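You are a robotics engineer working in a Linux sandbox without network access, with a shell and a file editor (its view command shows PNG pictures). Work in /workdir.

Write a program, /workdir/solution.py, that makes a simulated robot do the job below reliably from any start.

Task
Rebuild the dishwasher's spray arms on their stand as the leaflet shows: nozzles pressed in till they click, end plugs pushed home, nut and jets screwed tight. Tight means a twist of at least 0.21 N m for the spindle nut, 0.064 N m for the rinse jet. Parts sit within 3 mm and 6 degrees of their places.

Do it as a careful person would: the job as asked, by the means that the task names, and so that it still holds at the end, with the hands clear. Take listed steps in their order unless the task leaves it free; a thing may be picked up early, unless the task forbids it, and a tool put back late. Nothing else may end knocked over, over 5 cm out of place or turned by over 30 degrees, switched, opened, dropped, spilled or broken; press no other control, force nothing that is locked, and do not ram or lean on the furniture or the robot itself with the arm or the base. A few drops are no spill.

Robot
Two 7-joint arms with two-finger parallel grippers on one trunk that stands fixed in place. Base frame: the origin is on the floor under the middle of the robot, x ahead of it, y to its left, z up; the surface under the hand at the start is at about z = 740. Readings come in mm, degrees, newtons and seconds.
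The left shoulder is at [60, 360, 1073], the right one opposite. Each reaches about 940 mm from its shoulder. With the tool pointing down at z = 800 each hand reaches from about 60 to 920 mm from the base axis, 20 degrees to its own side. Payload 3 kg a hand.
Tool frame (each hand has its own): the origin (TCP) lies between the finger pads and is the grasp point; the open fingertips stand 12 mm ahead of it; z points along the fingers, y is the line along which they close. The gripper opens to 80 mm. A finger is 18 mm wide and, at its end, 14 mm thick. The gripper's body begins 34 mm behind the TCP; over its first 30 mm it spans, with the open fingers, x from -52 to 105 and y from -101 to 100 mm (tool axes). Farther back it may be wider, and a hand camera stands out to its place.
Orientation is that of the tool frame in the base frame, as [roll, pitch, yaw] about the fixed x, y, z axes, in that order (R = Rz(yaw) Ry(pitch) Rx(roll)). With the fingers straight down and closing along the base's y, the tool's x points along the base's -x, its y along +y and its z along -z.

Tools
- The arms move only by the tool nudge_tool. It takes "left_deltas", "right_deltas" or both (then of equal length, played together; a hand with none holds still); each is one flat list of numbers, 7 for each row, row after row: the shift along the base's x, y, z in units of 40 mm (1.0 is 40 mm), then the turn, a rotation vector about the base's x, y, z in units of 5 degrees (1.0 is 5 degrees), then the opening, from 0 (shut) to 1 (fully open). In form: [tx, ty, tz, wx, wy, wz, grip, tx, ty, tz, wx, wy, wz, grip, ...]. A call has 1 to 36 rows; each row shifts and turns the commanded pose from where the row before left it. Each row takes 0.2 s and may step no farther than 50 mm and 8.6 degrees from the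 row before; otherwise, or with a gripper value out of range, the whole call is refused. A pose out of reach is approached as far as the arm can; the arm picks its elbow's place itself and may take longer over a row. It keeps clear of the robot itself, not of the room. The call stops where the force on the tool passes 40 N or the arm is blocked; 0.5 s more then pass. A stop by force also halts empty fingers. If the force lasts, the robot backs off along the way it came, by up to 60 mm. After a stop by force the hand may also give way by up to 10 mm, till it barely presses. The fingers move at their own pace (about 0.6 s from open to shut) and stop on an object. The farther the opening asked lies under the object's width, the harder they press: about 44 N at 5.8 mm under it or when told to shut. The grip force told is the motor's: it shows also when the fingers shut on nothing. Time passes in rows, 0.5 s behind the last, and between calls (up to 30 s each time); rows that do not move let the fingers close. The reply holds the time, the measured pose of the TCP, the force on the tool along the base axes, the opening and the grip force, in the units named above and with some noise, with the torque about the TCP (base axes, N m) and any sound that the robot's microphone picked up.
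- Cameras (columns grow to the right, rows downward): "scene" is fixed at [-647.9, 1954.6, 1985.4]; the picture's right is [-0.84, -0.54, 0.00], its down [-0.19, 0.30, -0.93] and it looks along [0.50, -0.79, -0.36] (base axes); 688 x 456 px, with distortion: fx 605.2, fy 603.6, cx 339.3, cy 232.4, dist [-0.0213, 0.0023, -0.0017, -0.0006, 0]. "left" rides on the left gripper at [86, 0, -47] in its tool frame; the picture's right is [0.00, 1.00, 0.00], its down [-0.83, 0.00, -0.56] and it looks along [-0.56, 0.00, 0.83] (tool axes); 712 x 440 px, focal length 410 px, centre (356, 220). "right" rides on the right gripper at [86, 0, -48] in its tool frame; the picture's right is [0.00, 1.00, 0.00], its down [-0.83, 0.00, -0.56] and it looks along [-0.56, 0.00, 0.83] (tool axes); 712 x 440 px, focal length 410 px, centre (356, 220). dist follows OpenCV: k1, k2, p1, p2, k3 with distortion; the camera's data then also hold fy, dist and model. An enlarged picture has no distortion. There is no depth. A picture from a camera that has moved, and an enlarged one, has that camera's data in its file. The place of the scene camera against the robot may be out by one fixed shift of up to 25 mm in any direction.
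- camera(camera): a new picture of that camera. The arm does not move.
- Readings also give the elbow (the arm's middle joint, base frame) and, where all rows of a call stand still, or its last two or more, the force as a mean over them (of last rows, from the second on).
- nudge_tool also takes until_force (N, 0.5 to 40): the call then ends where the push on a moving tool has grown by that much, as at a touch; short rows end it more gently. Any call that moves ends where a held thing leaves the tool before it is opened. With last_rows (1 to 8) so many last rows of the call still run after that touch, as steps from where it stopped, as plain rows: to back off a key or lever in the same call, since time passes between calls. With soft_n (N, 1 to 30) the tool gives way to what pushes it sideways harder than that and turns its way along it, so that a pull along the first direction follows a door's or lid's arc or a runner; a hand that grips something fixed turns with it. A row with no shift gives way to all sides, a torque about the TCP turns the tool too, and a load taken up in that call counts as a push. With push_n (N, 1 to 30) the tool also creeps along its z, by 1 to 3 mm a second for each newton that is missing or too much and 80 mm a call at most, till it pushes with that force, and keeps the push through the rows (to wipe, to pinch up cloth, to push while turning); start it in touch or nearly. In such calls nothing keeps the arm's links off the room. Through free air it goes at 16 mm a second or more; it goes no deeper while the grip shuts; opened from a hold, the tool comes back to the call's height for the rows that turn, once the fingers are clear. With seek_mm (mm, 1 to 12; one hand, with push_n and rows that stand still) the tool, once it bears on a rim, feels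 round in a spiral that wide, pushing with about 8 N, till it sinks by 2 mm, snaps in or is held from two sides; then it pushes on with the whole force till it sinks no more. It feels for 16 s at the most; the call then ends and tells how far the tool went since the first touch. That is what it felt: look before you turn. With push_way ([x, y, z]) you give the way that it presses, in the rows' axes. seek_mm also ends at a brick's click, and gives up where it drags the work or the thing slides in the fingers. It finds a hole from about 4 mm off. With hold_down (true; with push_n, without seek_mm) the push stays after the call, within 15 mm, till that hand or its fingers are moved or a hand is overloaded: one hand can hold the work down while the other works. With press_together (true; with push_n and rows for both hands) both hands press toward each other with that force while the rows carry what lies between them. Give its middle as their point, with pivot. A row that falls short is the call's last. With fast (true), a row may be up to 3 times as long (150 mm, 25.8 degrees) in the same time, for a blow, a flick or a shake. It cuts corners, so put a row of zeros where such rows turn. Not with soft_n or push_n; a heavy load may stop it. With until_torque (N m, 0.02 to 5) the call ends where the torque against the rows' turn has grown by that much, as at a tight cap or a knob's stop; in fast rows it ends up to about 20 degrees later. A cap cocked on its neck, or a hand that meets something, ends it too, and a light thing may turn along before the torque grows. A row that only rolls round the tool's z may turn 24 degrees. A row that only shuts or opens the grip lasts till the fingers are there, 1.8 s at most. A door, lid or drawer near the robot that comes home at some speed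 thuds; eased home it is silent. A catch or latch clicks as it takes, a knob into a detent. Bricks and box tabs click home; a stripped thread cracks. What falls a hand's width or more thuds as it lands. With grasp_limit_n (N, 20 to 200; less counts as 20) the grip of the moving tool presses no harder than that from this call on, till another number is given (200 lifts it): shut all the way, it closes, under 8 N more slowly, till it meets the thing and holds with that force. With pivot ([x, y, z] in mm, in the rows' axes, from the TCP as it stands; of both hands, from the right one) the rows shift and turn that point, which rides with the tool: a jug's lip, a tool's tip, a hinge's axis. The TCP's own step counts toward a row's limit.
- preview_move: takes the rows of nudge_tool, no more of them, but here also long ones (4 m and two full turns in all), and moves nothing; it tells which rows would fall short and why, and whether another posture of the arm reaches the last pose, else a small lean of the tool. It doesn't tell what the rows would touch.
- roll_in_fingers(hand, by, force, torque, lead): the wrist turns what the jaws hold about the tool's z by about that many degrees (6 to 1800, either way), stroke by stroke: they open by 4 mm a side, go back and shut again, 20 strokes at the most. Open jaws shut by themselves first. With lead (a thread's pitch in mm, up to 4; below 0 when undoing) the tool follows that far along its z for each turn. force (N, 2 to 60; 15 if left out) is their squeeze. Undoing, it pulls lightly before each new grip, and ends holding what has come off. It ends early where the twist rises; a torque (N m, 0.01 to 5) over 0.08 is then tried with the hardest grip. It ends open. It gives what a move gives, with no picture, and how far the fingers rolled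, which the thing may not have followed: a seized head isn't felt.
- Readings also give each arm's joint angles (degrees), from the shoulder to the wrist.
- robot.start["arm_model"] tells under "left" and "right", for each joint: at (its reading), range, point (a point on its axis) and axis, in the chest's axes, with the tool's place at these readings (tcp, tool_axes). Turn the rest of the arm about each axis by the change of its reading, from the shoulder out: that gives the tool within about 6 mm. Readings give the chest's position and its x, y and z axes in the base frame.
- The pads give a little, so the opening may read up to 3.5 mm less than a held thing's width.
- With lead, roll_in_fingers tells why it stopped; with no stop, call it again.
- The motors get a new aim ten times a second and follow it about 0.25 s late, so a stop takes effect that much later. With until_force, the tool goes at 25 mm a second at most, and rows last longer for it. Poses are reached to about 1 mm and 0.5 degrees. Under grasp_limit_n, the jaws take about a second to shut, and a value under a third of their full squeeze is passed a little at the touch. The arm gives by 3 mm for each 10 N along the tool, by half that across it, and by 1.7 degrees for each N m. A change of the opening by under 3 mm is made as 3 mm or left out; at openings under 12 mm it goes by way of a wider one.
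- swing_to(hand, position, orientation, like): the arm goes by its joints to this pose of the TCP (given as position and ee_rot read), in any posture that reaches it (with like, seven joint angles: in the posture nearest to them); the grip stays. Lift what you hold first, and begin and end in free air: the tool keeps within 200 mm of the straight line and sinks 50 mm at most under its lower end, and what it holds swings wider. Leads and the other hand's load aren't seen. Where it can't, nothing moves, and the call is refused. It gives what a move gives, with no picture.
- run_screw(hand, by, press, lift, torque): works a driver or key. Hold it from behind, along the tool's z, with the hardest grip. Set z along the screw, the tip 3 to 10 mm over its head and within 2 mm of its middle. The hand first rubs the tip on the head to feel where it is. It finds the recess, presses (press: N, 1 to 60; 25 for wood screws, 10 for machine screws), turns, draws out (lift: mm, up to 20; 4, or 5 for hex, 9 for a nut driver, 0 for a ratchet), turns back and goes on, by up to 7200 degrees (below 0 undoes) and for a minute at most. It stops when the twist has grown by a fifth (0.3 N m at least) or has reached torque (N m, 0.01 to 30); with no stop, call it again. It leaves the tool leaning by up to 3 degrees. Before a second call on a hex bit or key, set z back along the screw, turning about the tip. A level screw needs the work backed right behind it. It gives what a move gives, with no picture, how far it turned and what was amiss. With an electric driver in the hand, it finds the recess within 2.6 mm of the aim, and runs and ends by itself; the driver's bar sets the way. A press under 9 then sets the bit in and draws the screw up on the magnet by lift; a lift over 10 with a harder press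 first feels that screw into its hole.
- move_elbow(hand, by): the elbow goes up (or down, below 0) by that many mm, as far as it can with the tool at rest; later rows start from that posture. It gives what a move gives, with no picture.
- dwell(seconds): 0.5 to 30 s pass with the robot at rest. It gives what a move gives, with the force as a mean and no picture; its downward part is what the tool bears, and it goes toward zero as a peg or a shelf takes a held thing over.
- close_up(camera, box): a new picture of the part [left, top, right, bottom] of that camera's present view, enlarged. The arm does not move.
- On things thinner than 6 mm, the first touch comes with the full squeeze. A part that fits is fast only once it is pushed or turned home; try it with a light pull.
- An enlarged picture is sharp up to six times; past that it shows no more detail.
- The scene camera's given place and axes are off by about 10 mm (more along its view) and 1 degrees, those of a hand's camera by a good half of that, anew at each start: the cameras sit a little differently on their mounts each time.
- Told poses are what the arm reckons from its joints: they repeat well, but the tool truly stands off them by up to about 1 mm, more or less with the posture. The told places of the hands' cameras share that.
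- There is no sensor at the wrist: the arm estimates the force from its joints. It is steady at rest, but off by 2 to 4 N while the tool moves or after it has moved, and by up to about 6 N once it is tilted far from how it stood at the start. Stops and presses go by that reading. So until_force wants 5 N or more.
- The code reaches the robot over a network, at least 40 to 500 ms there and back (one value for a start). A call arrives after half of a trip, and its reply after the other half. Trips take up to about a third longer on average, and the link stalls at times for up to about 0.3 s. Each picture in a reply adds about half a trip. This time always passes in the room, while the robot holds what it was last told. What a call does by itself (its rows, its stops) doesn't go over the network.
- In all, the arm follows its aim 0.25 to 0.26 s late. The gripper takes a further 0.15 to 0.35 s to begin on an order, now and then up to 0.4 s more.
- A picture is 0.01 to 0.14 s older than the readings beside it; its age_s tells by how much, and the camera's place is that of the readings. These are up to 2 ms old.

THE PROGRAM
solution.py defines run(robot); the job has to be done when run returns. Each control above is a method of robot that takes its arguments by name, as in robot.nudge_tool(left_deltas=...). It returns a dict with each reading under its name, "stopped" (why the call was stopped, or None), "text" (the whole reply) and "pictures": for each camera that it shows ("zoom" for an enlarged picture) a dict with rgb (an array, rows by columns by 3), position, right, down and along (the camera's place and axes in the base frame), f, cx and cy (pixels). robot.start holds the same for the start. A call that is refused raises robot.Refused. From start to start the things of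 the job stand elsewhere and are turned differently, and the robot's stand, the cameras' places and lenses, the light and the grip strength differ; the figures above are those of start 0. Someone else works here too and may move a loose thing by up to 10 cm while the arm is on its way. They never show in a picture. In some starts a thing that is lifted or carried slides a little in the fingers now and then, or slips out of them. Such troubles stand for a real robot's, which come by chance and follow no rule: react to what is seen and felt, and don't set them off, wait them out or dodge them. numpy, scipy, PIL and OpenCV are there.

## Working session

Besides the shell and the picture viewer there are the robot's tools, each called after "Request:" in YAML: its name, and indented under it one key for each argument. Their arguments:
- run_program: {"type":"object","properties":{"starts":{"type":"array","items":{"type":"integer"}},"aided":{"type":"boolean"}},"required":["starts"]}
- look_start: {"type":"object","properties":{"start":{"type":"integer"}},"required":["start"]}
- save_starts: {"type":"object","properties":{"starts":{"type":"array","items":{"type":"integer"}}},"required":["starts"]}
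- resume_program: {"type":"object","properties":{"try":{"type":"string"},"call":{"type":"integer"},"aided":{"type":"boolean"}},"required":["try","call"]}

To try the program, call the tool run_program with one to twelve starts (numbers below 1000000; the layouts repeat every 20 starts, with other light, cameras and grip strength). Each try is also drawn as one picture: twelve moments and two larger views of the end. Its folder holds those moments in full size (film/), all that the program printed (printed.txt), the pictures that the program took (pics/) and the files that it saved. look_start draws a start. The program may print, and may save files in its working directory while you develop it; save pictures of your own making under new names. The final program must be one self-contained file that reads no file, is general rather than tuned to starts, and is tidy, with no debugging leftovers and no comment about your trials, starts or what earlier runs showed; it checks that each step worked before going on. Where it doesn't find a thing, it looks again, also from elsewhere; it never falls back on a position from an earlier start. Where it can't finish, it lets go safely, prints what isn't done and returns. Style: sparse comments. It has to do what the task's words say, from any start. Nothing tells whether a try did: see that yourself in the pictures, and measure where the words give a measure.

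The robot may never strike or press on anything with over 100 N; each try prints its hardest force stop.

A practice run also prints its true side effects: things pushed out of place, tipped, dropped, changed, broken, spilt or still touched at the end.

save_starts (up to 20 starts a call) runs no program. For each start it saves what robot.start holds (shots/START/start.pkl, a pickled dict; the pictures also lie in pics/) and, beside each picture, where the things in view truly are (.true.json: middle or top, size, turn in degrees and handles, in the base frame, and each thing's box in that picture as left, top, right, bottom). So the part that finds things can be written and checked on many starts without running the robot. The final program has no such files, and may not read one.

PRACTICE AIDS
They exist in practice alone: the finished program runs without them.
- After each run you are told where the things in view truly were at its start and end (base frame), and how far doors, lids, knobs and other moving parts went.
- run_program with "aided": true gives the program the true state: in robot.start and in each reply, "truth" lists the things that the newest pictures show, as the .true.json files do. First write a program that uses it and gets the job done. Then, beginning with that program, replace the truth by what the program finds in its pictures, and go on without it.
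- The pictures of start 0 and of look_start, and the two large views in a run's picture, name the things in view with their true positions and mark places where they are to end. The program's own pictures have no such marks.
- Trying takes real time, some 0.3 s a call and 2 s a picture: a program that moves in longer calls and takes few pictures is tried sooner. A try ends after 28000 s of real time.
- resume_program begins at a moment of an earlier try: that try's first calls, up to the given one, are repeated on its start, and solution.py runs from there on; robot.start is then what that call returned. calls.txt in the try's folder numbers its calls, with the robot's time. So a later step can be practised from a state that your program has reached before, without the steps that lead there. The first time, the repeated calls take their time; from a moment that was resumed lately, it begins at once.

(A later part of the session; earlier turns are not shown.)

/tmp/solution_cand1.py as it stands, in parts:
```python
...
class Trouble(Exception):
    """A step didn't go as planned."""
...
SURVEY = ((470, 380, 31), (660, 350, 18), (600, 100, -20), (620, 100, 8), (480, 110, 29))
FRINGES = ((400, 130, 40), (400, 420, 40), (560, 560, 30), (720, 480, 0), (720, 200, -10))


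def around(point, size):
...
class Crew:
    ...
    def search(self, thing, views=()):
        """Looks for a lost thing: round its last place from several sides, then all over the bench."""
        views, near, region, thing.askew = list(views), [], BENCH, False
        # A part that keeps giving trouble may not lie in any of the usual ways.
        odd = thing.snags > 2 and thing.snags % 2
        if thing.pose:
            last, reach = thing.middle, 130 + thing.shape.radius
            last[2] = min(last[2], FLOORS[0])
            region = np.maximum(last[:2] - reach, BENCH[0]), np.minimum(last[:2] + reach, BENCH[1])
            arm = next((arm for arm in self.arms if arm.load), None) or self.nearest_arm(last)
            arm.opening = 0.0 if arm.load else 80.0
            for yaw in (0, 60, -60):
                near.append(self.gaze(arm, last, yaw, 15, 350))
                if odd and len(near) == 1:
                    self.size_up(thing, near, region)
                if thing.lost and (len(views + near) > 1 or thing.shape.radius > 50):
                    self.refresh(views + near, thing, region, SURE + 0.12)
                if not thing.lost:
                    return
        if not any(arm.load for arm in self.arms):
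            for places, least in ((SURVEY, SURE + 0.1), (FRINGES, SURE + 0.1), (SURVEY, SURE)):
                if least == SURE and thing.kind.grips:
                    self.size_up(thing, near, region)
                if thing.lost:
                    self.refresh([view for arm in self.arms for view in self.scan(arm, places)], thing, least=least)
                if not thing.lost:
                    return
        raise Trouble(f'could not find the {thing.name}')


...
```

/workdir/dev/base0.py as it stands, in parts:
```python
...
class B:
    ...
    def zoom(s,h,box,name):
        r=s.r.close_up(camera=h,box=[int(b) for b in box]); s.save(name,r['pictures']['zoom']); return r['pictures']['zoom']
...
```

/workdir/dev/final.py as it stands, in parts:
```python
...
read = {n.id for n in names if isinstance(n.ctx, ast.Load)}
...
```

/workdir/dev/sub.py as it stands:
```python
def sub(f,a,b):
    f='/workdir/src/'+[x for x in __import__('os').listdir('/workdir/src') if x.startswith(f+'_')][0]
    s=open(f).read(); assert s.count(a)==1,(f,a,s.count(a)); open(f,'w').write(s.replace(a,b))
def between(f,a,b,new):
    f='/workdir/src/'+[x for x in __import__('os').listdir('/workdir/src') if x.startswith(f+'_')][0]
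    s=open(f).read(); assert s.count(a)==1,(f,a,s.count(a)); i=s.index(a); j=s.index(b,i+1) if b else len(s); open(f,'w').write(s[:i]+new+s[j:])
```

```bash
cd /workdir && python3 dev/final.py >/dev/null && grep -n -A14 "def note" src/d_arm.py && grep -n -B1 -A12 "def __init__" src/d_arm.py | head -40; grep -h " ways " runs/051*/log.txt | cut -c1-120; grep -h "stopped.*force\|force on the tool" runs/051_start205/log.txt | cut -c1-260 | head -3
```

```text
39:    def note(self, reply):
40-        self.clicked |= bool(re.search(r'heard:.*(snap|click)', reply.get('text', '')))
41-        angles = reply[self.side + '_ee_rot']
42-        self.pose = Pose(reply[self.side + '_position'], Rotation.from_euler('xyz', angles, degrees=True).as_matrix())
43-        self.width = reply[self.side + '_width']
44-        self.force = vec(*reply[self.side + '_wrist_force'])
45-        self.joints = vec(*reply[self.side + '_joint angles'])
46-        return reply
47-
48-    @property
49-    def parked(self):
50-        return norm(self.pose.p - self.home.p) < 10
51-
52-    def bearing(self, p):
53-        return heading(p - self.pivots[0])
26-class Arm:
27:    def __init__(self, robot, side):
28-        self.robot, self.side, self.sign = robot, side, 1 if side == 'left' else -1
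29-        model, chest = robot.start['arm_model'][side], vec(*robot.start['chest position'])
30-        self.rest, self.limits = vec(*model['at']), np.array(model['range'], float)
31-        self.pivots, self.axes = np.array(model['point']) + chest, unit(model['axis'])
32-        self.opening, self.mount, self.cast = 80.0, MOUNT, None
33-        self.load, self.came_from, self.clicked = None, None, False
34-        self.home = Pose((330, self.sign * 700, 1100), stance(self.sign * 30))
35-        self.note(robot.start)
36-        self.rest_pose = self.aim = self.pose
37-        self.wrist = self.pose.inv()(self.pivots[5]) * EZ
38-
39-    def note(self, reply):
[368 856s] ways [0.9539422988891602, 0.08625712990760803]
[553 1149s] ways [4.4741140604019165, 3.8393996730446815]
[482 995s] ways [4.871088743209839, 3.99010106921196]
[418 795s] ways [2.704030990600586, 1.8824439346790314]
[618 1571s] ways [4.495551109313965, 3.688517779111862]
[302 544s] ways [0.7286796569824219, 0.0887584537267685]
[718 1511s] ways [5.42923030257225, 5.025139410048723]
[562 1177s] ways [4.816668748855591, 3.965860217809677]
[532 1114s] ways [2.817582428455353, 1.9691759496927261]
[596 1186s] ways [2.8520740270614624, 1.9954792857170105]
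[53 151s]   . nudge_tool {'right_deltas': 2} [546.4, -322.3, 780.0] [-179.7, -37.5, 157.3] F[0.2, -1.3, 1.5] T[-0.04, 0.19, -0.21] w17.5 g35.1 q[-4, 37, 3, 110, 12, 68, 14] head pan, tilt: [-3.0, 46.5] stops so far: 1, the hardest at 40 N stopped in row 1 (rig
[68 182s]   . nudge_tool {'right_deltas': 12, 'until_force': 7} [689.5, -95.1, 790.2] [179.6, -37.5, 144.0] F[0.8, -1.1, 0.5] T[0.07, 0.1, -0.09] w17.2 g34.9 q[10, 62, 9, 65, 21, 79, 43] head pan, tilt: [-3.0, 46.5] stops so far: 1, the hardest at 40 N stopped
[96 241s]   . nudge_tool {'left_deltas': 13, 'until_force': 7} [671.7, -124.5, 788.7] [179.8, -8.2, 68.2] F[1.4, -1.4, -0.8] T[0.09, 0.25, -0.03] w35.9 g34.6 q[31, 71, 20, 49, -29, 67, -61] head pan, tilt: [-3.0, 46.5] stops so far: 1, the hardest at 40 N stop
```

```bash
cd /workdir && python3 - <<'E'
exec(open('/workdir/dev/sub.py').read())
sub('d',"        self.width = reply[self.side + '_width']\n","        self.width, self.time = reply[self.side + '_width'], reply.get('time', 0.0)\n")
sub('g',"(720, 200, -10))\n","(720, 200, -10))\nPATIENCE = 4200.0\n")
sub('g','''then all over the bench."""
''','''then all over the bench."""
        if max(arm.time for arm in self.arms) > PATIENCE:
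            raise Trouble(f'gave up looking for the {thing.name}')
''')
E
python3 dev/final.py && cp solution.py /tmp/solution_cand2.py && diff /tmp/solution_cand1.py solution.py
```

```text
undefined set()
unused set()
unused attrs set()
2326 lines; longest 145
806c806
<         self.width = reply[self.side + '_width']
---
>         self.width, self.time = reply[self.side + '_width'], reply.get('time', 0.0)
1077c1077
<         return Terrain(self.bodies(but))
---
>         return Terrain((t.shape, t.pose) for t in self.things if t.present and t is not but and not t.rides_on(but))
1474a1475
> PATIENCE = 4200.0
1662a1664,1665
>         if max(arm.time for arm in self.arms) > PATIENCE:
>             raise Trouble(f'gave up looking for the {thing.name}')
1906,1907c1909,1910
<     def entered(self, arm, seat):
<         """Whether a held nozzle is seen to stand in its hole."""
---
>     def missed(self, arm, seat):
>         """Whether a held nozzle is seen to stand on the rim. Pulling back one that is in its hole would lift the wash arm."""
1912c1915
<         return merit > SURE and seat.short(pose) < 5.5
---
>         return merit > SURE and seat.short(pose) > 6
1937c1940
<                 if arm.clicked or short() < 4.5 and (arm.load[0].host or self.entered(arm, seat)):
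---
>                 if arm.clicked or short() < 4.5 and (arm.load[0].host or not self.missed(arm, seat)):
2251,2252c2254,2255
<     def do_step(self, seats):
<         troubles, shaken = 0, False
---
>     def do_step(self, seats, shaken=False):
>         troubles = 0
2270a2274,2275
>                 if troubles % 2 == 0 and seats[0].host is self.wash and not self.steps[5][0].part:
>                     self.check_wash_arm()
2271a2277,2286
> 
>     def check_wash_arm(self):
>         """Till the coupling is on, the wash arm may come off the stand. Then it is put back, with what is fitted to it."""
>         wash, seats = self.wash, self.steps[1]
>         seats[0].done = False
>         self.do_step(seats, shaken=True)
>         view = self.gaze(self.nearest_arm(wash.middle), wash.middle, 0, 15, 300)
>         riders = [thing for thing in self.site.things if thing.host is wash]
>         ways = wash.pose, wash.pose @ Pose(R=rz(180))
>         wash.place(max(ways, key=lambda pose: sum(tint([view], t.kind, pose @ t.local) for t in riders) + 0.2 * (pose is ways[0])))
```

Request:
run_program:
  starts: [113,114,115,116,117,118,119,120,121,122,131]

```text
start 113: the program ran to its end; ended at 1788 s after 768 calls; force stops 0; side effects: none; picture: runs/052_start113/film.png
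truly, at the start (base frame, mm): spray arm stand middle [605.0, 5.0, 793.0], turned 175.0 degrees; bearing bush middle [530.0, -231.0, 769.0], turned -100.0 degrees; steel wash arm middle [632.0, 319.0, 774.0], turned -4.0 degrees; square coupling middle [523.0, -298.0, 775.0], turned -100.0 degrees; steel rinse arm middle [620.0, -382.0, 768.0], turned -100.0 degrees; thrust ring middle [594.0, -243.0, 764.0], turned -100.0 degrees; arm end plug middle [685.0, 202.0, 775.0], turned -97.0 degrees; arm end plug middle [752.0, 198.0, 775.0], turned -97.0 degrees; spindle nut middle [672.0, -317.0, 768.0], turned -100.0 degrees; blue wash nozzle middle [502.0, 129.0, 748.0], turned -17.0 degrees; blue wash nozzle middle [667.0, 120.0, 748.0], turned -73.0 degrees; blue wash nozzle middle [569.0, 193.0, 763.0], turned -94.0 degrees; blue wash nozzle middle [596.0, 123.0, 748.0], turned -104.0 degrees; red wash nozzle middle [514.0, 196.0, 763.0], turned -94.0 degrees; red wash nozzle middle [462.0, 234.0, 748.0], turned -175.0 degrees; rinse jet middle [761.0, -272.0, 765.0], turned -100.0 degrees
truly, at the end (base frame, mm): spray arm stand middle [604.0, 5.0, 793.0], turned 175.0 degrees; steel wash arm middle [604.0, 5.0, 788.0], turned -5.0 degrees; square coupling middle [604.0, 5.0, 807.0], turned -95.0 degrees; steel rinse arm middle [604.0, 5.0, 820.0], turned -5.0 degrees; arm end plug middle [460.0, 17.0, 782.0], turned 175.0 degrees; arm end plug middle [749.0, -8.0, 782.0], turned -5.0 degrees; blue wash nozzle middle [652.0, 1.0, 795.0], turned 19.0 degrees; blue wash nozzle middle [686.0, -2.0, 795.0], turned 42.0 degrees; red wash nozzle middle [720.0, -5.0, 795.0], turned -99.0 degrees; rinse jet middle [596.0, -87.0, 829.0], turned -93.0 degrees
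The spray arms are rebuilt.

start 114: the program ran to its end; ended at 1500 s after 637 calls; force stops 0; side effects: none; picture: runs/052_start114/film.png
truly, at the start (base frame, mm): spray arm stand middle [638.0, 28.0, 793.0], turned -78.0 degrees; bearing bush middle [523.0, -276.0, 769.0], turned -76.0 degrees; steel wash arm middle [650.0, 402.0, 774.0], turned -5.0 degrees; square coupling middle [544.0, -340.0, 775.0], turned -76.0 degrees; steel rinse arm middle [666.0, -378.0, 768.0], turned -76.0 degrees; thrust ring middle [586.0, -260.0, 764.0], turned -76.0 degrees; arm end plug middle [699.0, 283.0, 775.0], turned -98.0 degrees; arm end plug middle [767.0, 277.0, 775.0], turned -98.0 degrees; spindle nut middle [688.0, -298.0, 768.0], turned -76.0 degrees; blue wash nozzle middle [534.0, 342.0, 763.0], turned -95.0 degrees; blue wash nozzle middle [589.0, 337.0, 763.0], turned -95.0 degrees; blue wash nozzle middle [583.0, 277.0, 763.0], turned -95.0 degrees; blue wash nozzle middle [638.0, 272.0, 763.0], turned -95.0 degrees; red wash nozzle middle [543.0, 213.0, 748.0], turned -46.0 degrees; red wash nozzle middle [643.0, 332.0, 763.0], turned -95.0 degrees; rinse jet middle [752.0, -221.0, 765.0], turned -76.0 degrees
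truly, at the end (base frame, mm): spray arm stand middle [637.0, 28.0, 793.0], turned -78.0 degrees; steel wash arm middle [637.0, 28.0, 788.0], turned -77.0 degrees; square coupling middle [638.0, 28.0, 807.0], turned -77.0 degrees; steel rinse arm middle [637.0, 27.0, 820.0], turned -78.0 degrees; arm end plug middle [606.0, 170.0, 782.0], turned 103.0 degrees; arm end plug middle [669.0, -114.0, 782.0], turned -77.0 degrees; blue wash nozzle middle [619.0, 108.0, 795.0], turned -113.0 degrees; blue wash nozzle middle [627.0, 75.0, 795.0], turned -96.0 degrees; blue wash nozzle middle [655.0, -52.0, 795.0], turned -120.0 degrees; red wash nozzle middle [663.0, -85.0, 795.0], turned -104.0 degrees; red wash nozzle middle [612.0, 142.0, 795.0], turned -68.0 degrees; rinse jet middle [727.0, 47.0, 829.0], turned -103.0 degrees
Trying again: the left arm did not get through (stopped in row 4 (left hand): the held thing left the tool; the commanded pose is now the measured one).
The spray arms are rebuilt.

start 115: the program ran to its end; ended at 1447 s after 707 calls; force stops 0; side effects: none; picture: runs/052_start115/film.png
truly, at the start (base frame, mm): spray arm stand middle [551.0, -64.0, 793.0], turned 11.0 degrees; bearing bush middle [446.0, -330.0, 769.0], turned -81.0 degrees; steel wash arm middle [572.0, 355.0, 774.0], turned 6.0 degrees; square coupling middle [461.0, -395.0, 775.0], turned -81.0 degrees; steel rinse arm middle [580.0, -444.0, 768.0], turned -81.0 degrees; thrust ring middle [510.0, -320.0, 764.0], turned -81.0 degrees; arm end plug middle [644.0, 248.0, 775.0], turned -88.0 degrees; arm end plug middle [711.0, 255.0, 775.0], turned -88.0 degrees; spindle nut middle [608.0, -366.0, 768.0], turned -81.0 degrees; blue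 wash nozzle middle [543.0, 397.0, 748.0], turned -100.0 degrees; blue wash nozzle middle [408.0, 280.0, 748.0], turned -28.0 degrees; blue wash nozzle middle [455.0, 132.0, 748.0], turned -61.0 degrees; blue wash nozzle middle [586.0, 225.0, 763.0], turned -84.0 degrees; red wash nozzle middle [414.0, 224.0, 748.0], turned 52.0 degrees; red wash nozzle middle [579.0, 285.0, 763.0], turned -84.0 degrees; rinse jet middle [678.0, -294.0, 765.0], turned -81.0 degrees
truly, at the end (base frame, mm): spray arm stand middle [551.0, -64.0, 793.0], turned 11.0 degrees; bearing bush middle [551.0, -64.0, 779.0], turned -101.0 degrees; steel wash arm middle [551.0, -64.0, 788.0], turned 11.0 degrees; square coupling middle [551.0, -64.0, 807.0], turned -80.0 degrees; steel rinse arm middle [550.0, -64.0, 820.0], turned 10.0 degrees; thrust ring middle [551.0, -64.0, 832.0], turned -115.0 degrees; arm end plug middle [409.0, -92.0, 782.0], turned -169.0 degrees; arm end plug middle [694.0, -36.0, 782.0], turned 10.0 degrees; spindle nut middle [551.0, -64.0, 844.0], turned -105.0 degrees; blue wash nozzle middle [632.0, -48.0, 795.0], turned 42.0 degrees; blue wash nozzle middle [598.0, -54.0, 795.0], turned -23.0 degrees; blue wash nozzle middle [504.0, -73.0, 795.0], turned 25.0 degrees; blue wash nozzle middle [471.0, -79.0, 795.0], turned -89.0 degrees; red wash nozzle middle [665.0, -41.0, 795.0], turned 72.0 degrees; red wash nozzle middle [437.0, -86.0, 795.0], turned -84.0 degrees; rinse jet middle [567.0, -154.0, 829.0], turned -80.0 degrees
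The spray arms are rebuilt.

start 116: the program ran to its end; ended at 1732 s after 862 calls; force stops 0; side effects: none; picture: runs/052_start116/film.png
truly, at the start (base frame, mm): spray arm stand middle [446.0, -14.0, 793.0], turned 15.0 degrees; bearing bush middle [341.0, -288.0, 769.0], turned -89.0 degrees; steel wash arm middle [482.0, 413.0, 774.0], turned -5.0 degrees; square coupling middle [348.0, -355.0, 775.0], turned -89.0 degrees; steel rinse arm middle [460.0, -418.0, 768.0], turned -89.0 degrees; thrust ring middle [406.0, -286.0, 764.0], turned -89.0 degrees; arm end plug middle [531.0, 294.0, 775.0], turned -98.0 degrees; arm end plug middle [599.0, 288.0, 775.0], turned -98.0 degrees; spindle nut middle [498.0, -344.0, 768.0], turned -89.0 degrees; blue wash nozzle middle [366.0, 353.0, 763.0], turned -95.0 degrees; blue wash nozzle middle [286.0, 284.0, 748.0], turned 135.0 degrees; blue wash nozzle middle [380.0, 186.0, 748.0], turned 41.0 degrees; blue wash nozzle middle [488.0, 211.0, 748.0], turned -127.0 degrees; red wash nozzle middle [361.0, 293.0, 763.0], turned -95.0 degrees; red wash nozzle middle [476.0, 343.0, 763.0], turned -95.0 degrees; rinse jet middle [576.0, -282.0, 765.0], turned -89.0 degrees
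truly, at the end (base frame, mm): spray arm stand middle [446.0, -14.0, 793.0], turned 15.0 degrees; steel wash arm middle [445.0, -14.0, 788.0], turned 15.0 degrees; square coupling middle [446.0, -14.0, 807.0], turned -75.0 degrees; steel rinse arm middle [446.0, -14.0, 820.0], turned 14.0 degrees; thrust ring middle [447.0, -14.0, 832.0], turned -94.0 degrees; arm end plug middle [305.0, -52.0, 782.0], turned -164.0 degrees; arm end plug middle [585.0, 23.0, 782.0], turned 15.0 degrees; spindle nut middle [446.0, -14.0, 844.0], turned -100.0 degrees; blue wash nozzle middle [366.0, -35.0, 795.0], turned -100.0 degrees; blue wash nozzle middle [492.0, -2.0, 795.0], turned -30.0 degrees; blue wash nozzle middle [525.0, 7.0, 796.0], turned 45.0 degrees; blue wash nozzle middle [399.0, -27.0, 796.0], turned 150.0 degrees; red wash nozzle middle [558.0, 16.0, 795.0], turned -101.0 degrees; red wash nozzle middle [333.0, -44.0, 795.0], turned -100.0 degrees; rinse jet middle [423.0, 75.0, 829.0], turned -76.0 degrees; rinse jet middle [468.0, -104.0, 829.0], turned -135.0 degrees
Trying again: the fingers did not close on the blue nozzle.
Trying again: found no free grasp on the blue nozzle.
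Trying again: found no free grasp on the blue nozzle.
The spray arms are rebuilt.

start 117: the program ran to its end; ended at 1841 s after 769 calls; force stops 0; side effects: none; picture: runs/052_start117/film.png
truly, at the start (base frame, mm): spray arm stand middle [583.0, -65.0, 793.0], turned -21.0 degrees; bearing bush middle [473.0, -360.0, 769.0], turned -92.0 degrees; steel wash arm middle [567.0, 373.0, 774.0], turned -8.0 degrees; square coupling middle [476.0, -427.0, 775.0], turned -92.0 degrees; steel rinse arm middle [584.0, -496.0, 768.0], turned -92.0 degrees; thrust ring middle [538.0, -362.0, 764.0], turned -92.0 degrees; arm end plug middle [611.0, 252.0, 775.0], turned -102.0 degrees; arm end plug middle [679.0, 242.0, 775.0], turned -102.0 degrees; spindle nut middle [626.0, -425.0, 768.0], turned -92.0 degrees; blue wash nozzle middle [527.0, 175.0, 748.0], turned -124.0 degrees; blue wash nozzle middle [375.0, 224.0, 748.0], turned -164.0 degrees; blue wash nozzle middle [552.0, 420.0, 748.0], turned -124.0 degrees; blue wash nozzle middle [550.0, 244.0, 763.0], turned -98.0 degrees; red wash nozzle middle [495.0, 122.0, 748.0], turned -106.0 degrees; red wash nozzle middle [441.0, 259.0, 763.0], turned 123.0 degrees; rinse jet middle [708.0, -367.0, 765.0], turned -92.0 degrees
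truly, at the end (base frame, mm): spray arm stand middle [583.0, -64.0, 793.0], turned -22.0 degrees; steel wash arm middle [583.0, -64.0, 788.0], turned -22.0 degrees; square coupling middle [583.0, -64.0, 807.0], turned -22.0 degrees; steel rinse arm middle [582.0, -64.0, 820.0], turned -23.0 degrees; arm end plug middle [448.0, -11.0, 782.0], turned 158.0 degrees; arm end plug middle [718.0, -118.0, 782.0], turned -23.0 degrees; spindle nut middle [583.0, -64.0, 844.0], turned -112.0 degrees; blue wash nozzle middle [659.0, -95.0, 795.0], turned -66.0 degrees; blue wash nozzle middle [507.0, -34.0, 796.0], turned -128.0 degrees; blue wash nozzle middle [538.0, -46.0, 795.0], turned -167.0 degrees; red wash nozzle middle [475.0, -21.0, 795.0], turned -51.0 degrees; red wash nozzle middle [690.0, -108.0, 795.0], turned 115.0 degrees; rinse jet middle [619.0, 20.0, 829.0], turned -129.0 degrees; rinse jet middle [546.0, -149.0, 829.0], turned -49.0 degrees
Trying again: the fingers did not close on the blue nozzle.
The spray arms are rebuilt.

start 118: the program ran to its end; ended at 1354 s after 675 calls; force stops 0; side effects: none; picture: runs/052_start118/film.png
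truly, at the start (base frame, mm): spray arm stand middle [552.0, -31.0, 793.0], turned -107.0 degrees; steel wash arm middle [564.0, 357.0, 774.0], turned -13.0 degrees; steel rinse arm middle [554.0, -480.0, 768.0], turned -83.0 degrees; thrust ring middle [487.0, -354.0, 764.0], turned -83.0 degrees; arm end plug middle [597.0, 232.0, 775.0], turned -106.0 degrees; arm end plug middle [663.0, 217.0, 775.0], turned -106.0 degrees; spindle nut middle [584.0, -402.0, 768.0], turned -83.0 degrees; blue wash nozzle middle [535.0, 230.0, 763.0], turned -103.0 degrees; red wash nozzle middle [548.0, 289.0, 763.0], turned -103.0 degrees; rinse jet middle [656.0, -332.0, 765.0], turned -83.0 degrees; rinse jet middle [664.0, -392.0, 765.0], turned -83.0 degrees; grey nozzle board middle [547.0, 284.0, 750.0], turned -103.0 degrees; grey draining board middle [544.0, -402.0, 750.0], turned -83.0 degrees; spray arm leaflet middle [885.0, -69.0, 873.0], turned -81.0 degrees
truly, at the end (base frame, mm): spray arm stand middle [552.0, -31.0, 793.0], turned -107.0 degrees; steel wash arm middle [552.0, -31.0, 788.0], turned -107.0 degrees; square coupling middle [552.0, -31.0, 807.0], turned -17.0 degrees; steel rinse arm middle [552.0, -32.0, 820.0], turned -107.0 degrees; arm end plug middle [593.0, 107.0, 782.0], turned 73.0 degrees; arm end plug middle [511.0, -170.0, 782.0], turned -106.0 degrees; spindle nut middle [552.0, -31.0, 844.0], turned -98.0 degrees; blue wash nozzle middle [528.0, -110.0, 795.0], turned -119.0 degrees; blue wash nozzle middle [565.0, 15.0, 795.0], turned -105.0 degrees; blue wash nozzle middle [575.0, 47.0, 795.0], turned -105.0 degrees; red wash nozzle middle [585.0, 80.0, 795.0], turned -153.0 degrees; red wash nozzle middle [519.0, -142.0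, 795.0], turned -105.0 degrees; rinse jet middle [640.0, -58.0, 829.0], turned -76.0 degrees
The spray arms are rebuilt.

start 119: the program ran to its end; ended at 1768 s after 788 calls; force stops 0; side effects: none; picture: runs/052_start119/film.png
truly, at the start (base frame, mm): spray arm stand middle [487.0, -52.0, 793.0], turned 17.0 degrees; bearing bush middle [402.0, -374.0, 769.0], turned -100.0 degrees; steel wash arm middle [495.0, 275.0, 774.0], turned 0.0 degrees; square coupling middle [395.0, -441.0, 775.0], turned -100.0 degrees; steel rinse arm middle [492.0, -525.0, 768.0], turned -100.0 degrees; thrust ring middle [466.0, -386.0, 764.0], turned -100.0 degrees; arm end plug middle [555.0, 161.0, 775.0], turned -94.0 degrees; arm end plug middle [623.0, 161.0, 775.0], turned -94.0 degrees; spindle nut middle [544.0, -460.0, 768.0], turned -100.0 degrees; blue wash nozzle middle [328.0, 140.0, 748.0], turned 145.0 degrees; blue wash nozzle middle [523.0, 326.0, 748.0], turned -110.0 degrees; blue wash nozzle middle [482.0, 54.0, 748.0], turned 76.0 degrees; blue wash nozzle middle [495.0, 145.0, 763.0], turned -90.0 degrees; red wash nozzle middle [338.0, 77.0, 748.0], turned -58.0 degrees; red wash nozzle middle [428.0, 318.0, 748.0], turned 91.0 degrees; rinse jet middle [633.0, -415.0, 765.0], turned -100.0 degrees
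truly, at the end (base frame, mm): spray arm stand middle [487.0, -52.0, 793.0], turned 17.0 degrees; steel wash arm middle [487.0, -52.0, 788.0], turned 17.0 degrees; square coupling middle [487.0, -52.0, 807.0], turned -73.0 degrees; steel rinse arm middle [487.0, -52.0, 820.0], turned 17.0 degrees; thrust ring middle [487.0, -52.0, 832.0], turned -157.0 degrees; arm end plug middle [348.0, -95.0, 782.0], turned -164.0 degrees; arm end plug middle [626.0, -10.0, 782.0], turned 18.0 degrees; spindle nut middle [487.0, -52.0, 844.0], turned -122.0 degrees; blue wash nozzle middle [565.0, -28.0, 795.0], turned 63.0 degrees; blue wash nozzle middle [533.0, -38.0, 795.0], turned 31.0 degrees; blue wash nozzle middle [408.0, -76.0, 795.0], turned 93.0 degrees; blue wash nozzle middle [441.0, -66.0, 795.0], turned 167.0 degrees; red wash nozzle middle [376.0, -86.0, 795.0], turned 2.0 degrees; red wash nozzle middle [598.0, -18.0, 795.0], turned -163.0 degrees; rinse jet middle [514.0, -140.0, 829.0], turned -73.0 degrees; rinse jet middle [461.0, 36.0, 829.0], turned -74.0 degrees
The spray arms are rebuilt.

start 120: the program ran to its end; ended at 1457 s after 700 calls; force stops 0; side effects: none; picture: runs/052_start120/film.png
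truly, at the start (base frame, mm): spray arm stand middle [547.0, -84.0, 793.0], turned -95.0 degrees; bearing bush middle [470.0, -304.0, 769.0], turned -97.0 degrees; steel wash arm middle [595.0, 325.0, 774.0], turned 0.0 degrees; square coupling middle [467.0, -371.0, 775.0], turned -97.0 degrees; steel rinse arm middle [569.0, -449.0, 768.0], turned -97.0 degrees; thrust ring middle [534.0, -311.0, 764.0], turned -97.0 degrees; arm end plug middle [655.0, 211.0, 775.0], turned -94.0 degrees; arm end plug middle [723.0, 211.0, 775.0], turned -94.0 degrees; spindle nut middle [617.0, -381.0, 768.0], turned -97.0 degrees; blue wash nozzle middle [426.0, 216.0, 748.0], turned 171.0 degrees; blue wash nozzle middle [500.0, 119.0, 749.0], turned -54.0 degrees; blue wash nozzle middle [540.0, 195.0, 763.0], turned -90.0 degrees; blue wash nozzle middle [595.0, 195.0, 763.0], turned -90.0 degrees; red wash nozzle middle [485.0, 195.0, 763.0], turned -90.0 degrees; red wash nozzle middle [661.0, 383.0, 748.0], turned 127.0 degrees; rinse jet middle [703.0, -331.0, 765.0], turned -97.0 degrees
truly, at the end (base frame, mm): spray arm stand middle [546.0, -85.0, 793.0], turned -95.0 degrees; steel wash arm middle [547.0, -85.0, 788.0], turned -95.0 degrees; steel rinse arm middle [546.0, -84.0, 820.0], turned -96.0 degrees; arm end plug middle [534.0, -230.0, 782.0], turned -95.0 degrees; arm end plug middle [559.0, 59.0, 782.0], turned 85.0 degrees; spindle nut middle [546.0, -85.0, 844.0], turned -123.0 degrees; blue wash nozzle middle [539.0, -167.0, 796.0], turned -36.0 degrees; blue wash nozzle middle [554.0, -3.0, 796.0], turned 101.0 degrees; blue wash nozzle middle [551.0, -37.0, 795.0], turned -81.0 degrees; blue wash nozzle middle [542.0, -133.0, 795.0], turned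 -80.0 degrees; red wash nozzle middle [536.0, -200.0, 795.0], turned -111.0 degrees; red wash nozzle middle [557.0, 31.0, 795.0], turned -177.0 degrees; rinse jet middle [638.0, -93.0, 829.0], turned 177.0 degrees; rinse jet middle [455.0, -75.0, 829.0], turned -125.0 degrees
The spray arms are rebuilt.

start 121: the program ran to its end; ended at 1409 s after 704 calls; force stops 1, the hardest at 40 N; side effects: none; picture: runs/052_start121/film.png
truly, at the start (base frame, mm): spray arm stand middle [583.0, -46.0, 793.0], turned -38.0 degrees; bearing bush middle [472.0, -246.0, 769.0], turned -99.0 degrees; steel wash arm middle [564.0, 352.0, 774.0], turned 17.0 degrees; square coupling middle [467.0, -313.0, 775.0], turned -99.0 degrees; steel rinse arm middle [566.0, -395.0, 768.0], turned -99.0 degrees; thrust ring middle [536.0, -256.0, 764.0], turned -99.0 degrees; arm end plug middle [655.0, 261.0, 775.0], turned -76.0 degrees; arm end plug middle [720.0, 281.0, 775.0], turned -76.0 degrees; spindle nut middle [616.0, -329.0, 768.0], turned -99.0 degrees; blue wash nozzle middle [456.0, 144.0, 748.0], turned -80.0 degrees; blue wash nozzle middle [532.0, 268.0, 763.0], turned -73.0 degrees; blue wash nozzle middle [550.0, 211.0, 763.0], turned -73.0 degrees; blue wash nozzle middle [423.0, 238.0, 748.0], turned -11.0 degrees; red wash nozzle middle [498.0, 195.0, 763.0], turned -73.0 degrees; red wash nozzle middle [585.0, 285.0, 763.0], turned -73.0 degrees; rinse jet middle [704.0, -282.0, 765.0], turned -99.0 degrees
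truly, at the end (base frame, mm): spray arm stand middle [582.0, -46.0, 793.0], turned -39.0 degrees; bearing bush middle [582.0, -46.0, 779.0], turned -71.0 degrees; steel wash arm middle [582.0, -46.0, 788.0], turned -39.0 degrees; steel rinse arm middle [582.0, -46.0, 820.0], turned -40.0 degrees; arm end plug middle [470.0, 45.0, 782.0], turned 141.0 degrees; arm end plug middle [695.0, -137.0, 782.0], turned -39.0 degrees; spindle nut middle [582.0, -46.0, 844.0], turned -112.0 degrees; blue wash nozzle middle [646.0, -98.0, 795.0], turned -34.0 degrees; blue wash nozzle middle [619.0, -76.0, 795.0], turned -97.0 degrees; blue wash nozzle middle [545.0, -16.0, 795.0], turned -67.0 degrees; blue wash nozzle middle [518.0, 5.0, 795.0], turned 65.0 degrees; red wash nozzle middle [672.0, -119.0, 795.0], turned -68.0 degrees; red wash nozzle middle [492.0, 27.0, 795.0], turned -67.0 degrees; rinse jet middle [523.0, -116.0, 829.0], turned -129.0 degrees; rinse jet middle [641.0, 25.0, 829.0], turned -126.0 degrees
Trying again: the left arm did not get through (stopped in row 28 (left hand): the held thing left the tool; the commanded pose is now the measured one).
The spray arms are rebuilt.

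start 122: the program ran to its end; ended at 1384 s after 679 calls; force stops 0; side effects: none; picture: runs/052_start122/film.png
truly, at the start (base frame, mm): spray arm stand middle [674.0, -88.0, 793.0], turned 174.0 degrees; bearing bush middle [506.0, -348.0, 769.0], turned -73.0 degrees; steel wash arm middle [682.0, 374.0, 774.0], turned -5.0 degrees; square coupling middle [530.0, -411.0, 775.0], turned -73.0 degrees; steel rinse arm middle [655.0, -442.0, 768.0], turned -73.0 degrees; thrust ring middle [568.0, -329.0, 764.0], turned -73.0 degrees; arm end plug middle [731.0, 255.0, 775.0], turned -99.0 degrees; arm end plug middle [799.0, 249.0, 775.0], turned -99.0 degrees; spindle nut middle [671.0, -360.0, 768.0], turned -73.0 degrees; blue wash nozzle middle [473.0, 195.0, 748.0], turned -34.0 degrees; blue wash nozzle middle [500.0, 165.0, 748.0], turned 176.0 degrees; blue wash nozzle middle [561.0, 255.0, 763.0], turned 164.0 degrees; blue wash nozzle middle [670.0, 245.0, 763.0], turned -95.0 degrees; red wash nozzle middle [547.0, 122.0, 748.0], turned -167.0 degrees; red wash nozzle middle [676.0, 304.0, 763.0], turned -95.0 degrees; rinse jet middle [730.0, -279.0, 765.0], turned -73.0 degrees
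truly, at the end (base frame, mm): spray arm stand middle [673.0, -88.0, 793.0], turned 174.0 degrees; bearing bush middle [672.0, -87.0, 779.0], turned -119.0 degrees; steel wash arm middle [673.0, -87.0, 788.0], turned -6.0 degrees; steel rinse arm middle [673.0, -87.0, 820.0], turned -7.0 degrees; arm end plug middle [529.0, -71.0, 782.0], turned 173.0 degrees; arm end plug middle [817.0, -103.0, 782.0], turned -7.0 degrees; spindle nut middle [673.0, -88.0, 844.0], turned -92.0 degrees; blue wash nozzle middle [755.0, -96.0, 796.0], turned 70.0 degrees; blue wash nozzle middle [592.0, -78.0, 796.0], turned 67.0 degrees; blue wash nozzle middle [625.0, -82.0, 795.0], turned -121.0 degrees; red wash nozzle middle [558.0, -75.0, 795.0], turned 10.0 degrees; red wash nozzle middle [788.0, -100.0, 796.0], turned -5.0 degrees
The spray arms are rebuilt.

start 131: the program ran to its end; ended at 1616 s after 809 calls; force stops 0; side effects: none; picture: runs/052_start131/film.png
truly, at the start (base frame, mm): spray arm stand middle [577.0, -27.0, 793.0], turned 29.0 degrees; bearing bush middle [392.0, -244.0, 769.0], turned -92.0 degrees; steel wash arm middle [577.0, 423.0, 774.0], turned -7.0 degrees; square coupling middle [395.0, -312.0, 775.0], turned -92.0 degrees; steel rinse arm middle [503.0, -381.0, 768.0], turned -92.0 degrees; thrust ring middle [457.0, -247.0, 764.0], turned -92.0 degrees; arm end plug middle [623.0, 302.0, 775.0], turned -100.0 degrees; arm end plug middle [691.0, 294.0, 775.0], turned -100.0 degrees; spindle nut middle [545.0, -310.0, 768.0], turned -92.0 degrees; blue wash nozzle middle [460.0, 366.0, 763.0], turned -97.0 degrees; blue wash nozzle middle [543.0, 173.0, 748.0], turned -166.0 degrees; blue wash nozzle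 middle [391.0, 351.0, 748.0], turned -166.0 degrees; blue wash nozzle middle [562.0, 294.0, 763.0], turned -97.0 degrees; red wash nozzle middle [452.0, 307.0, 763.0], turned -97.0 degrees; red wash nozzle middle [395.0, 252.0, 748.0], turned -89.0 degrees; rinse jet middle [627.0, -252.0, 765.0], turned -92.0 degrees
truly, at the end (base frame, mm): spray arm stand middle [576.0, -27.0, 793.0], turned 29.0 degrees; steel wash arm middle [576.0, -28.0, 788.0], turned 29.0 degrees; square coupling middle [576.0, -27.0, 807.0], turned -62.0 degrees; steel rinse arm middle [576.0, -28.0, 820.0], turned -152.0 degrees; thrust ring middle [576.0, -28.0, 832.0], turned -93.0 degrees; arm end plug middle [703.0, 42.0, 782.0], turned 29.0 degrees; arm end plug middle [449.0, -97.0, 782.0], turned -152.0 degrees; spindle nut middle [576.0, -27.0, 844.0], turned -119.0 degrees; blue wash nozzle middle [648.0, 12.0, 795.0], turned -83.0 degrees; blue wash nozzle middle [618.0, -5.0, 795.0], turned 35.0 degrees; blue wash nozzle middle [504.0, -67.0, 795.0], turned 75.0 degrees; blue wash nozzle middle [534.0, -51.0, 795.0], turned 125.0 degrees; red wash nozzle middle [678.0, 28.0, 795.0], turned -72.0 degrees; red wash nozzle middle [474.0, -83.0, 795.0], turned 17.0 degrees; rinse jet middle [533.0, 53.0, 829.0], turned -59.0 degrees; rinse jet middle [619.0, -109.0, 829.0], turned -122.0 degrees
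Trying again: the left arm did not get through (stopped in row 3 (left hand): the held thing left the tool; the commanded pose is now the measured one).
The spray arms are rebuilt.
```

```bash
cd /workdir && cmp solution.py runs/052_start113/solution.py && echo same && python3 - <<'E'
import glob,os,cv2,json,numpy as np
st={113:(604,5),114:(637,28),115:(551,-64),116:(446,-14),117:(583,-64),118:(552,-31),119:(487,-52),120:(546,-85),121:(582,-46),122:(673,-88),131:(576,-27)}
ims=[]
for s,(x,y) in st.items():
    fs=sorted(glob.glob(f'runs/052_start{s}/pics/*.png'),key=lambda f:int(os.path.basename(f).split('_')[0]))
    wide=[f for f in fs if 'zoom' not in f and 'scene' not in f]
    for f in (wide[-3],wide[-1]):
        im=cv2.imread(f)[::-1,::-1].copy(); cv2.putText(im,f'{s} '+os.path.basename(f)[:-4],(8,425),0,1.2,(0,255,255),3); ims.append(cv2.resize(im,None,fx=.55,fy=.55,interpolation=cv2.INTER_AREA))
ims+=[ims[0]*0]*2
cv2.imwrite('/tmp/m.png',np.vstack([np.hstack(ims[i:i+4]) for i in range(0,24,4)]))
E
```

```text
same
```

View /tmp/m.png

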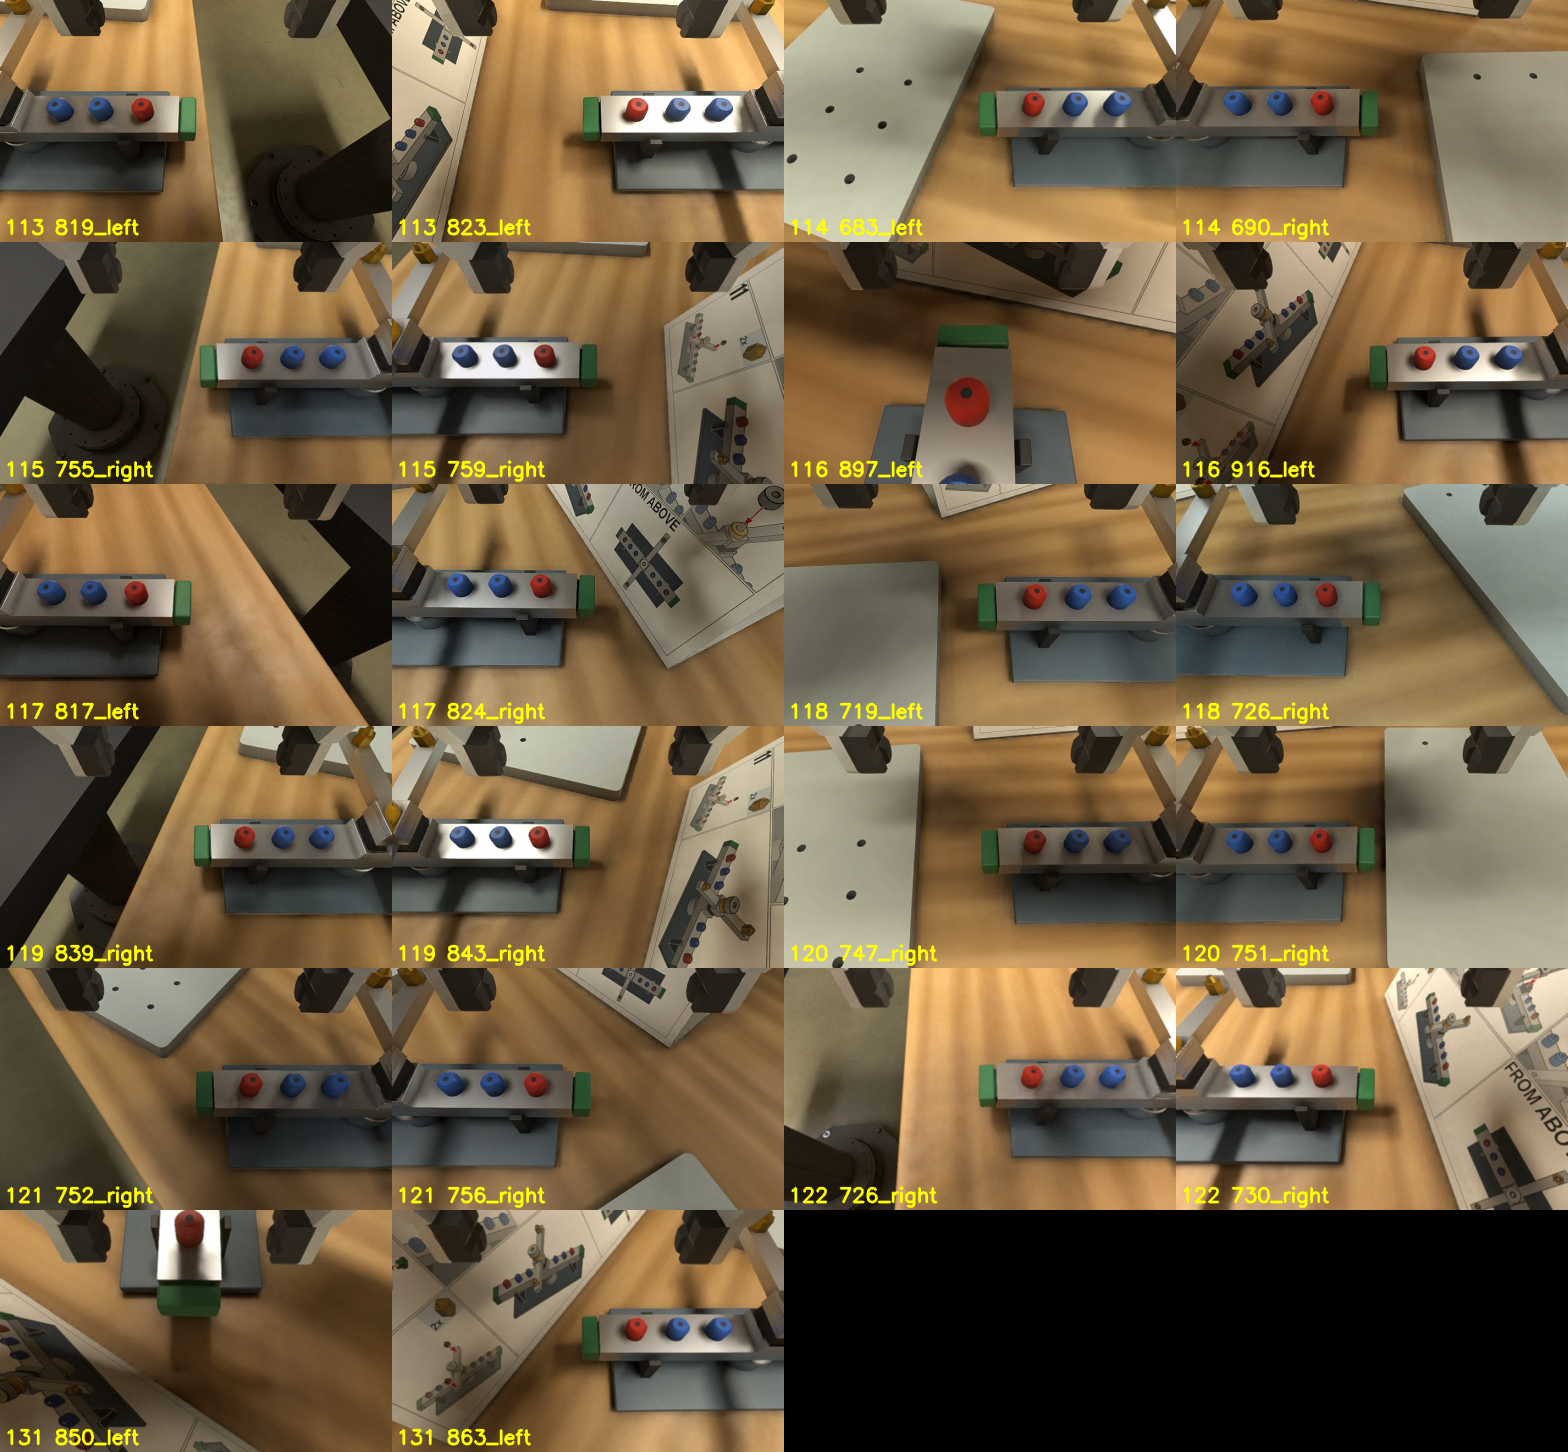

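```bash
cd /workdir && python3 - <<'E'
import glob,os,cv2,json,numpy as np
rows=[]
for s in (113,114,115,118,122):
    calls=[l.split() for l in open(f'runs/052_start{s}/calls.txt')]
    zi=[k for k,c in enumerate(calls) if c[-1]=='close_up']
    zs=sorted(glob.glob(f'runs/052_start{s}/pics/*zoom.png'),key=lambda f:int(os.path.basename(f).split('_')[0]))
    assert len(zi)==len(zs)
    rolls=[k for k,c in enumerate(calls) if c[-1]=='roll_in_fingers']
    last=[k for k,n in zip(rolls,rolls[1:]+[9999]) if n-k>12]
    row=[]
    for k in last[-3:]:
        j=[i for i,z in enumerate(zi) if z>k][1]
        im=cv2.resize(cv2.imread(zs[j]),(712,440))[::-1,::-1].copy(); cv2.putText(im,f'{s} '+os.path.basename(zs[j])[:-4],(8,425),0,1.2,(0,255,255),3); row.append(cv2.resize(im,None,fx=.5,fy=.5,interpolation=cv2.INTER_AREA))
    rows.append(np.hstack(row))
cv2.imwrite('/tmp/m.png',np.vstack(rows))
E
grep -c . solution.py; grep -n "open(" solution.py | head -3; cmp solution.py /tmp/solution_cand2.py && echo final_in_place
```

```text
1964
final_in_place
```

View /tmp/m.png

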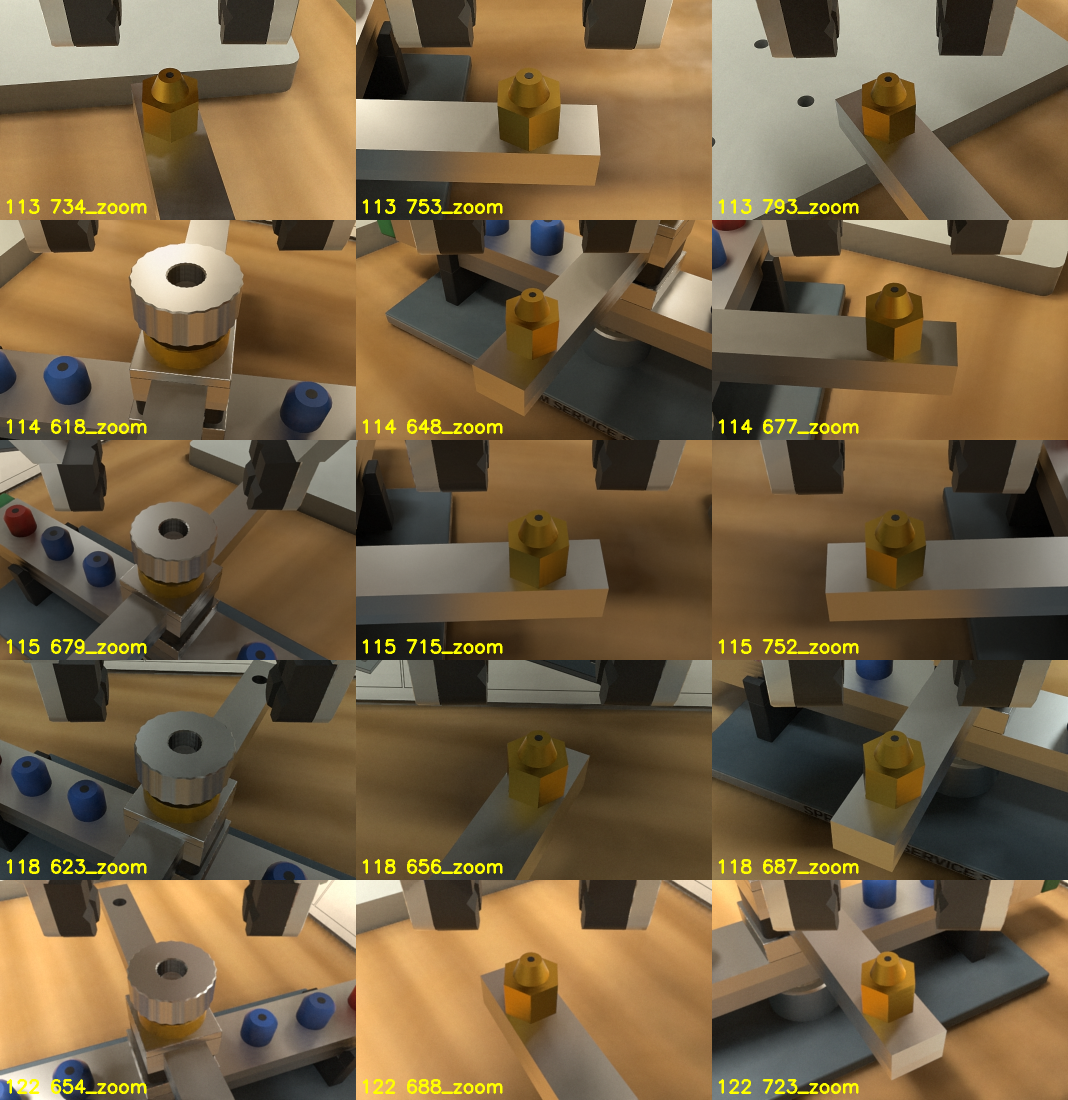

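```bash
cd /workdir && python3 - <<'E'
import glob,os,cv2,numpy as np
s=113
calls=[l.split() for l in open(f'runs/052_start{s}/calls.txt')]
zi=[k for k,c in enumerate(calls) if c[-1]=='close_up']
zs=sorted(glob.glob(f'runs/052_start{s}/pics/*zoom.png'),key=lambda f:int(os.path.basename(f).split('_')[0]))
rolls=[k for k,c in enumerate(calls) if c[-1]=='roll_in_fingers']
last=[k for k,n in zip(rolls,rolls[1:]+[9999]) if n-k>12]
j=[i for i,z in enumerate(zi) if z>last[-4]][1]
cv2.imwrite('/tmp/m.png',cv2.imread(zs[j])[::-1,::-1])
E
```

```text
(no output)
```

View /tmp/m.png

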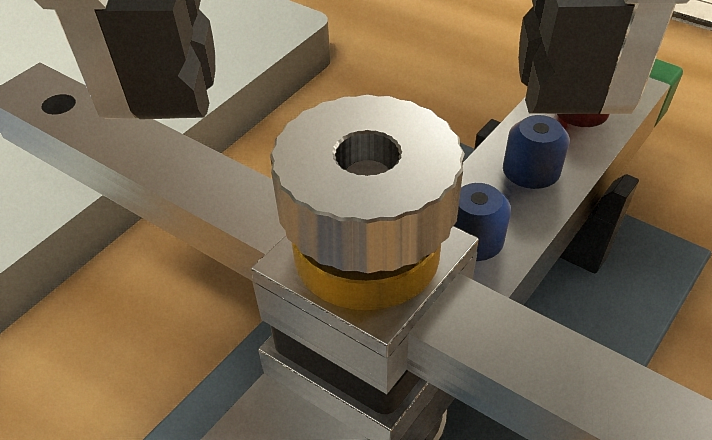

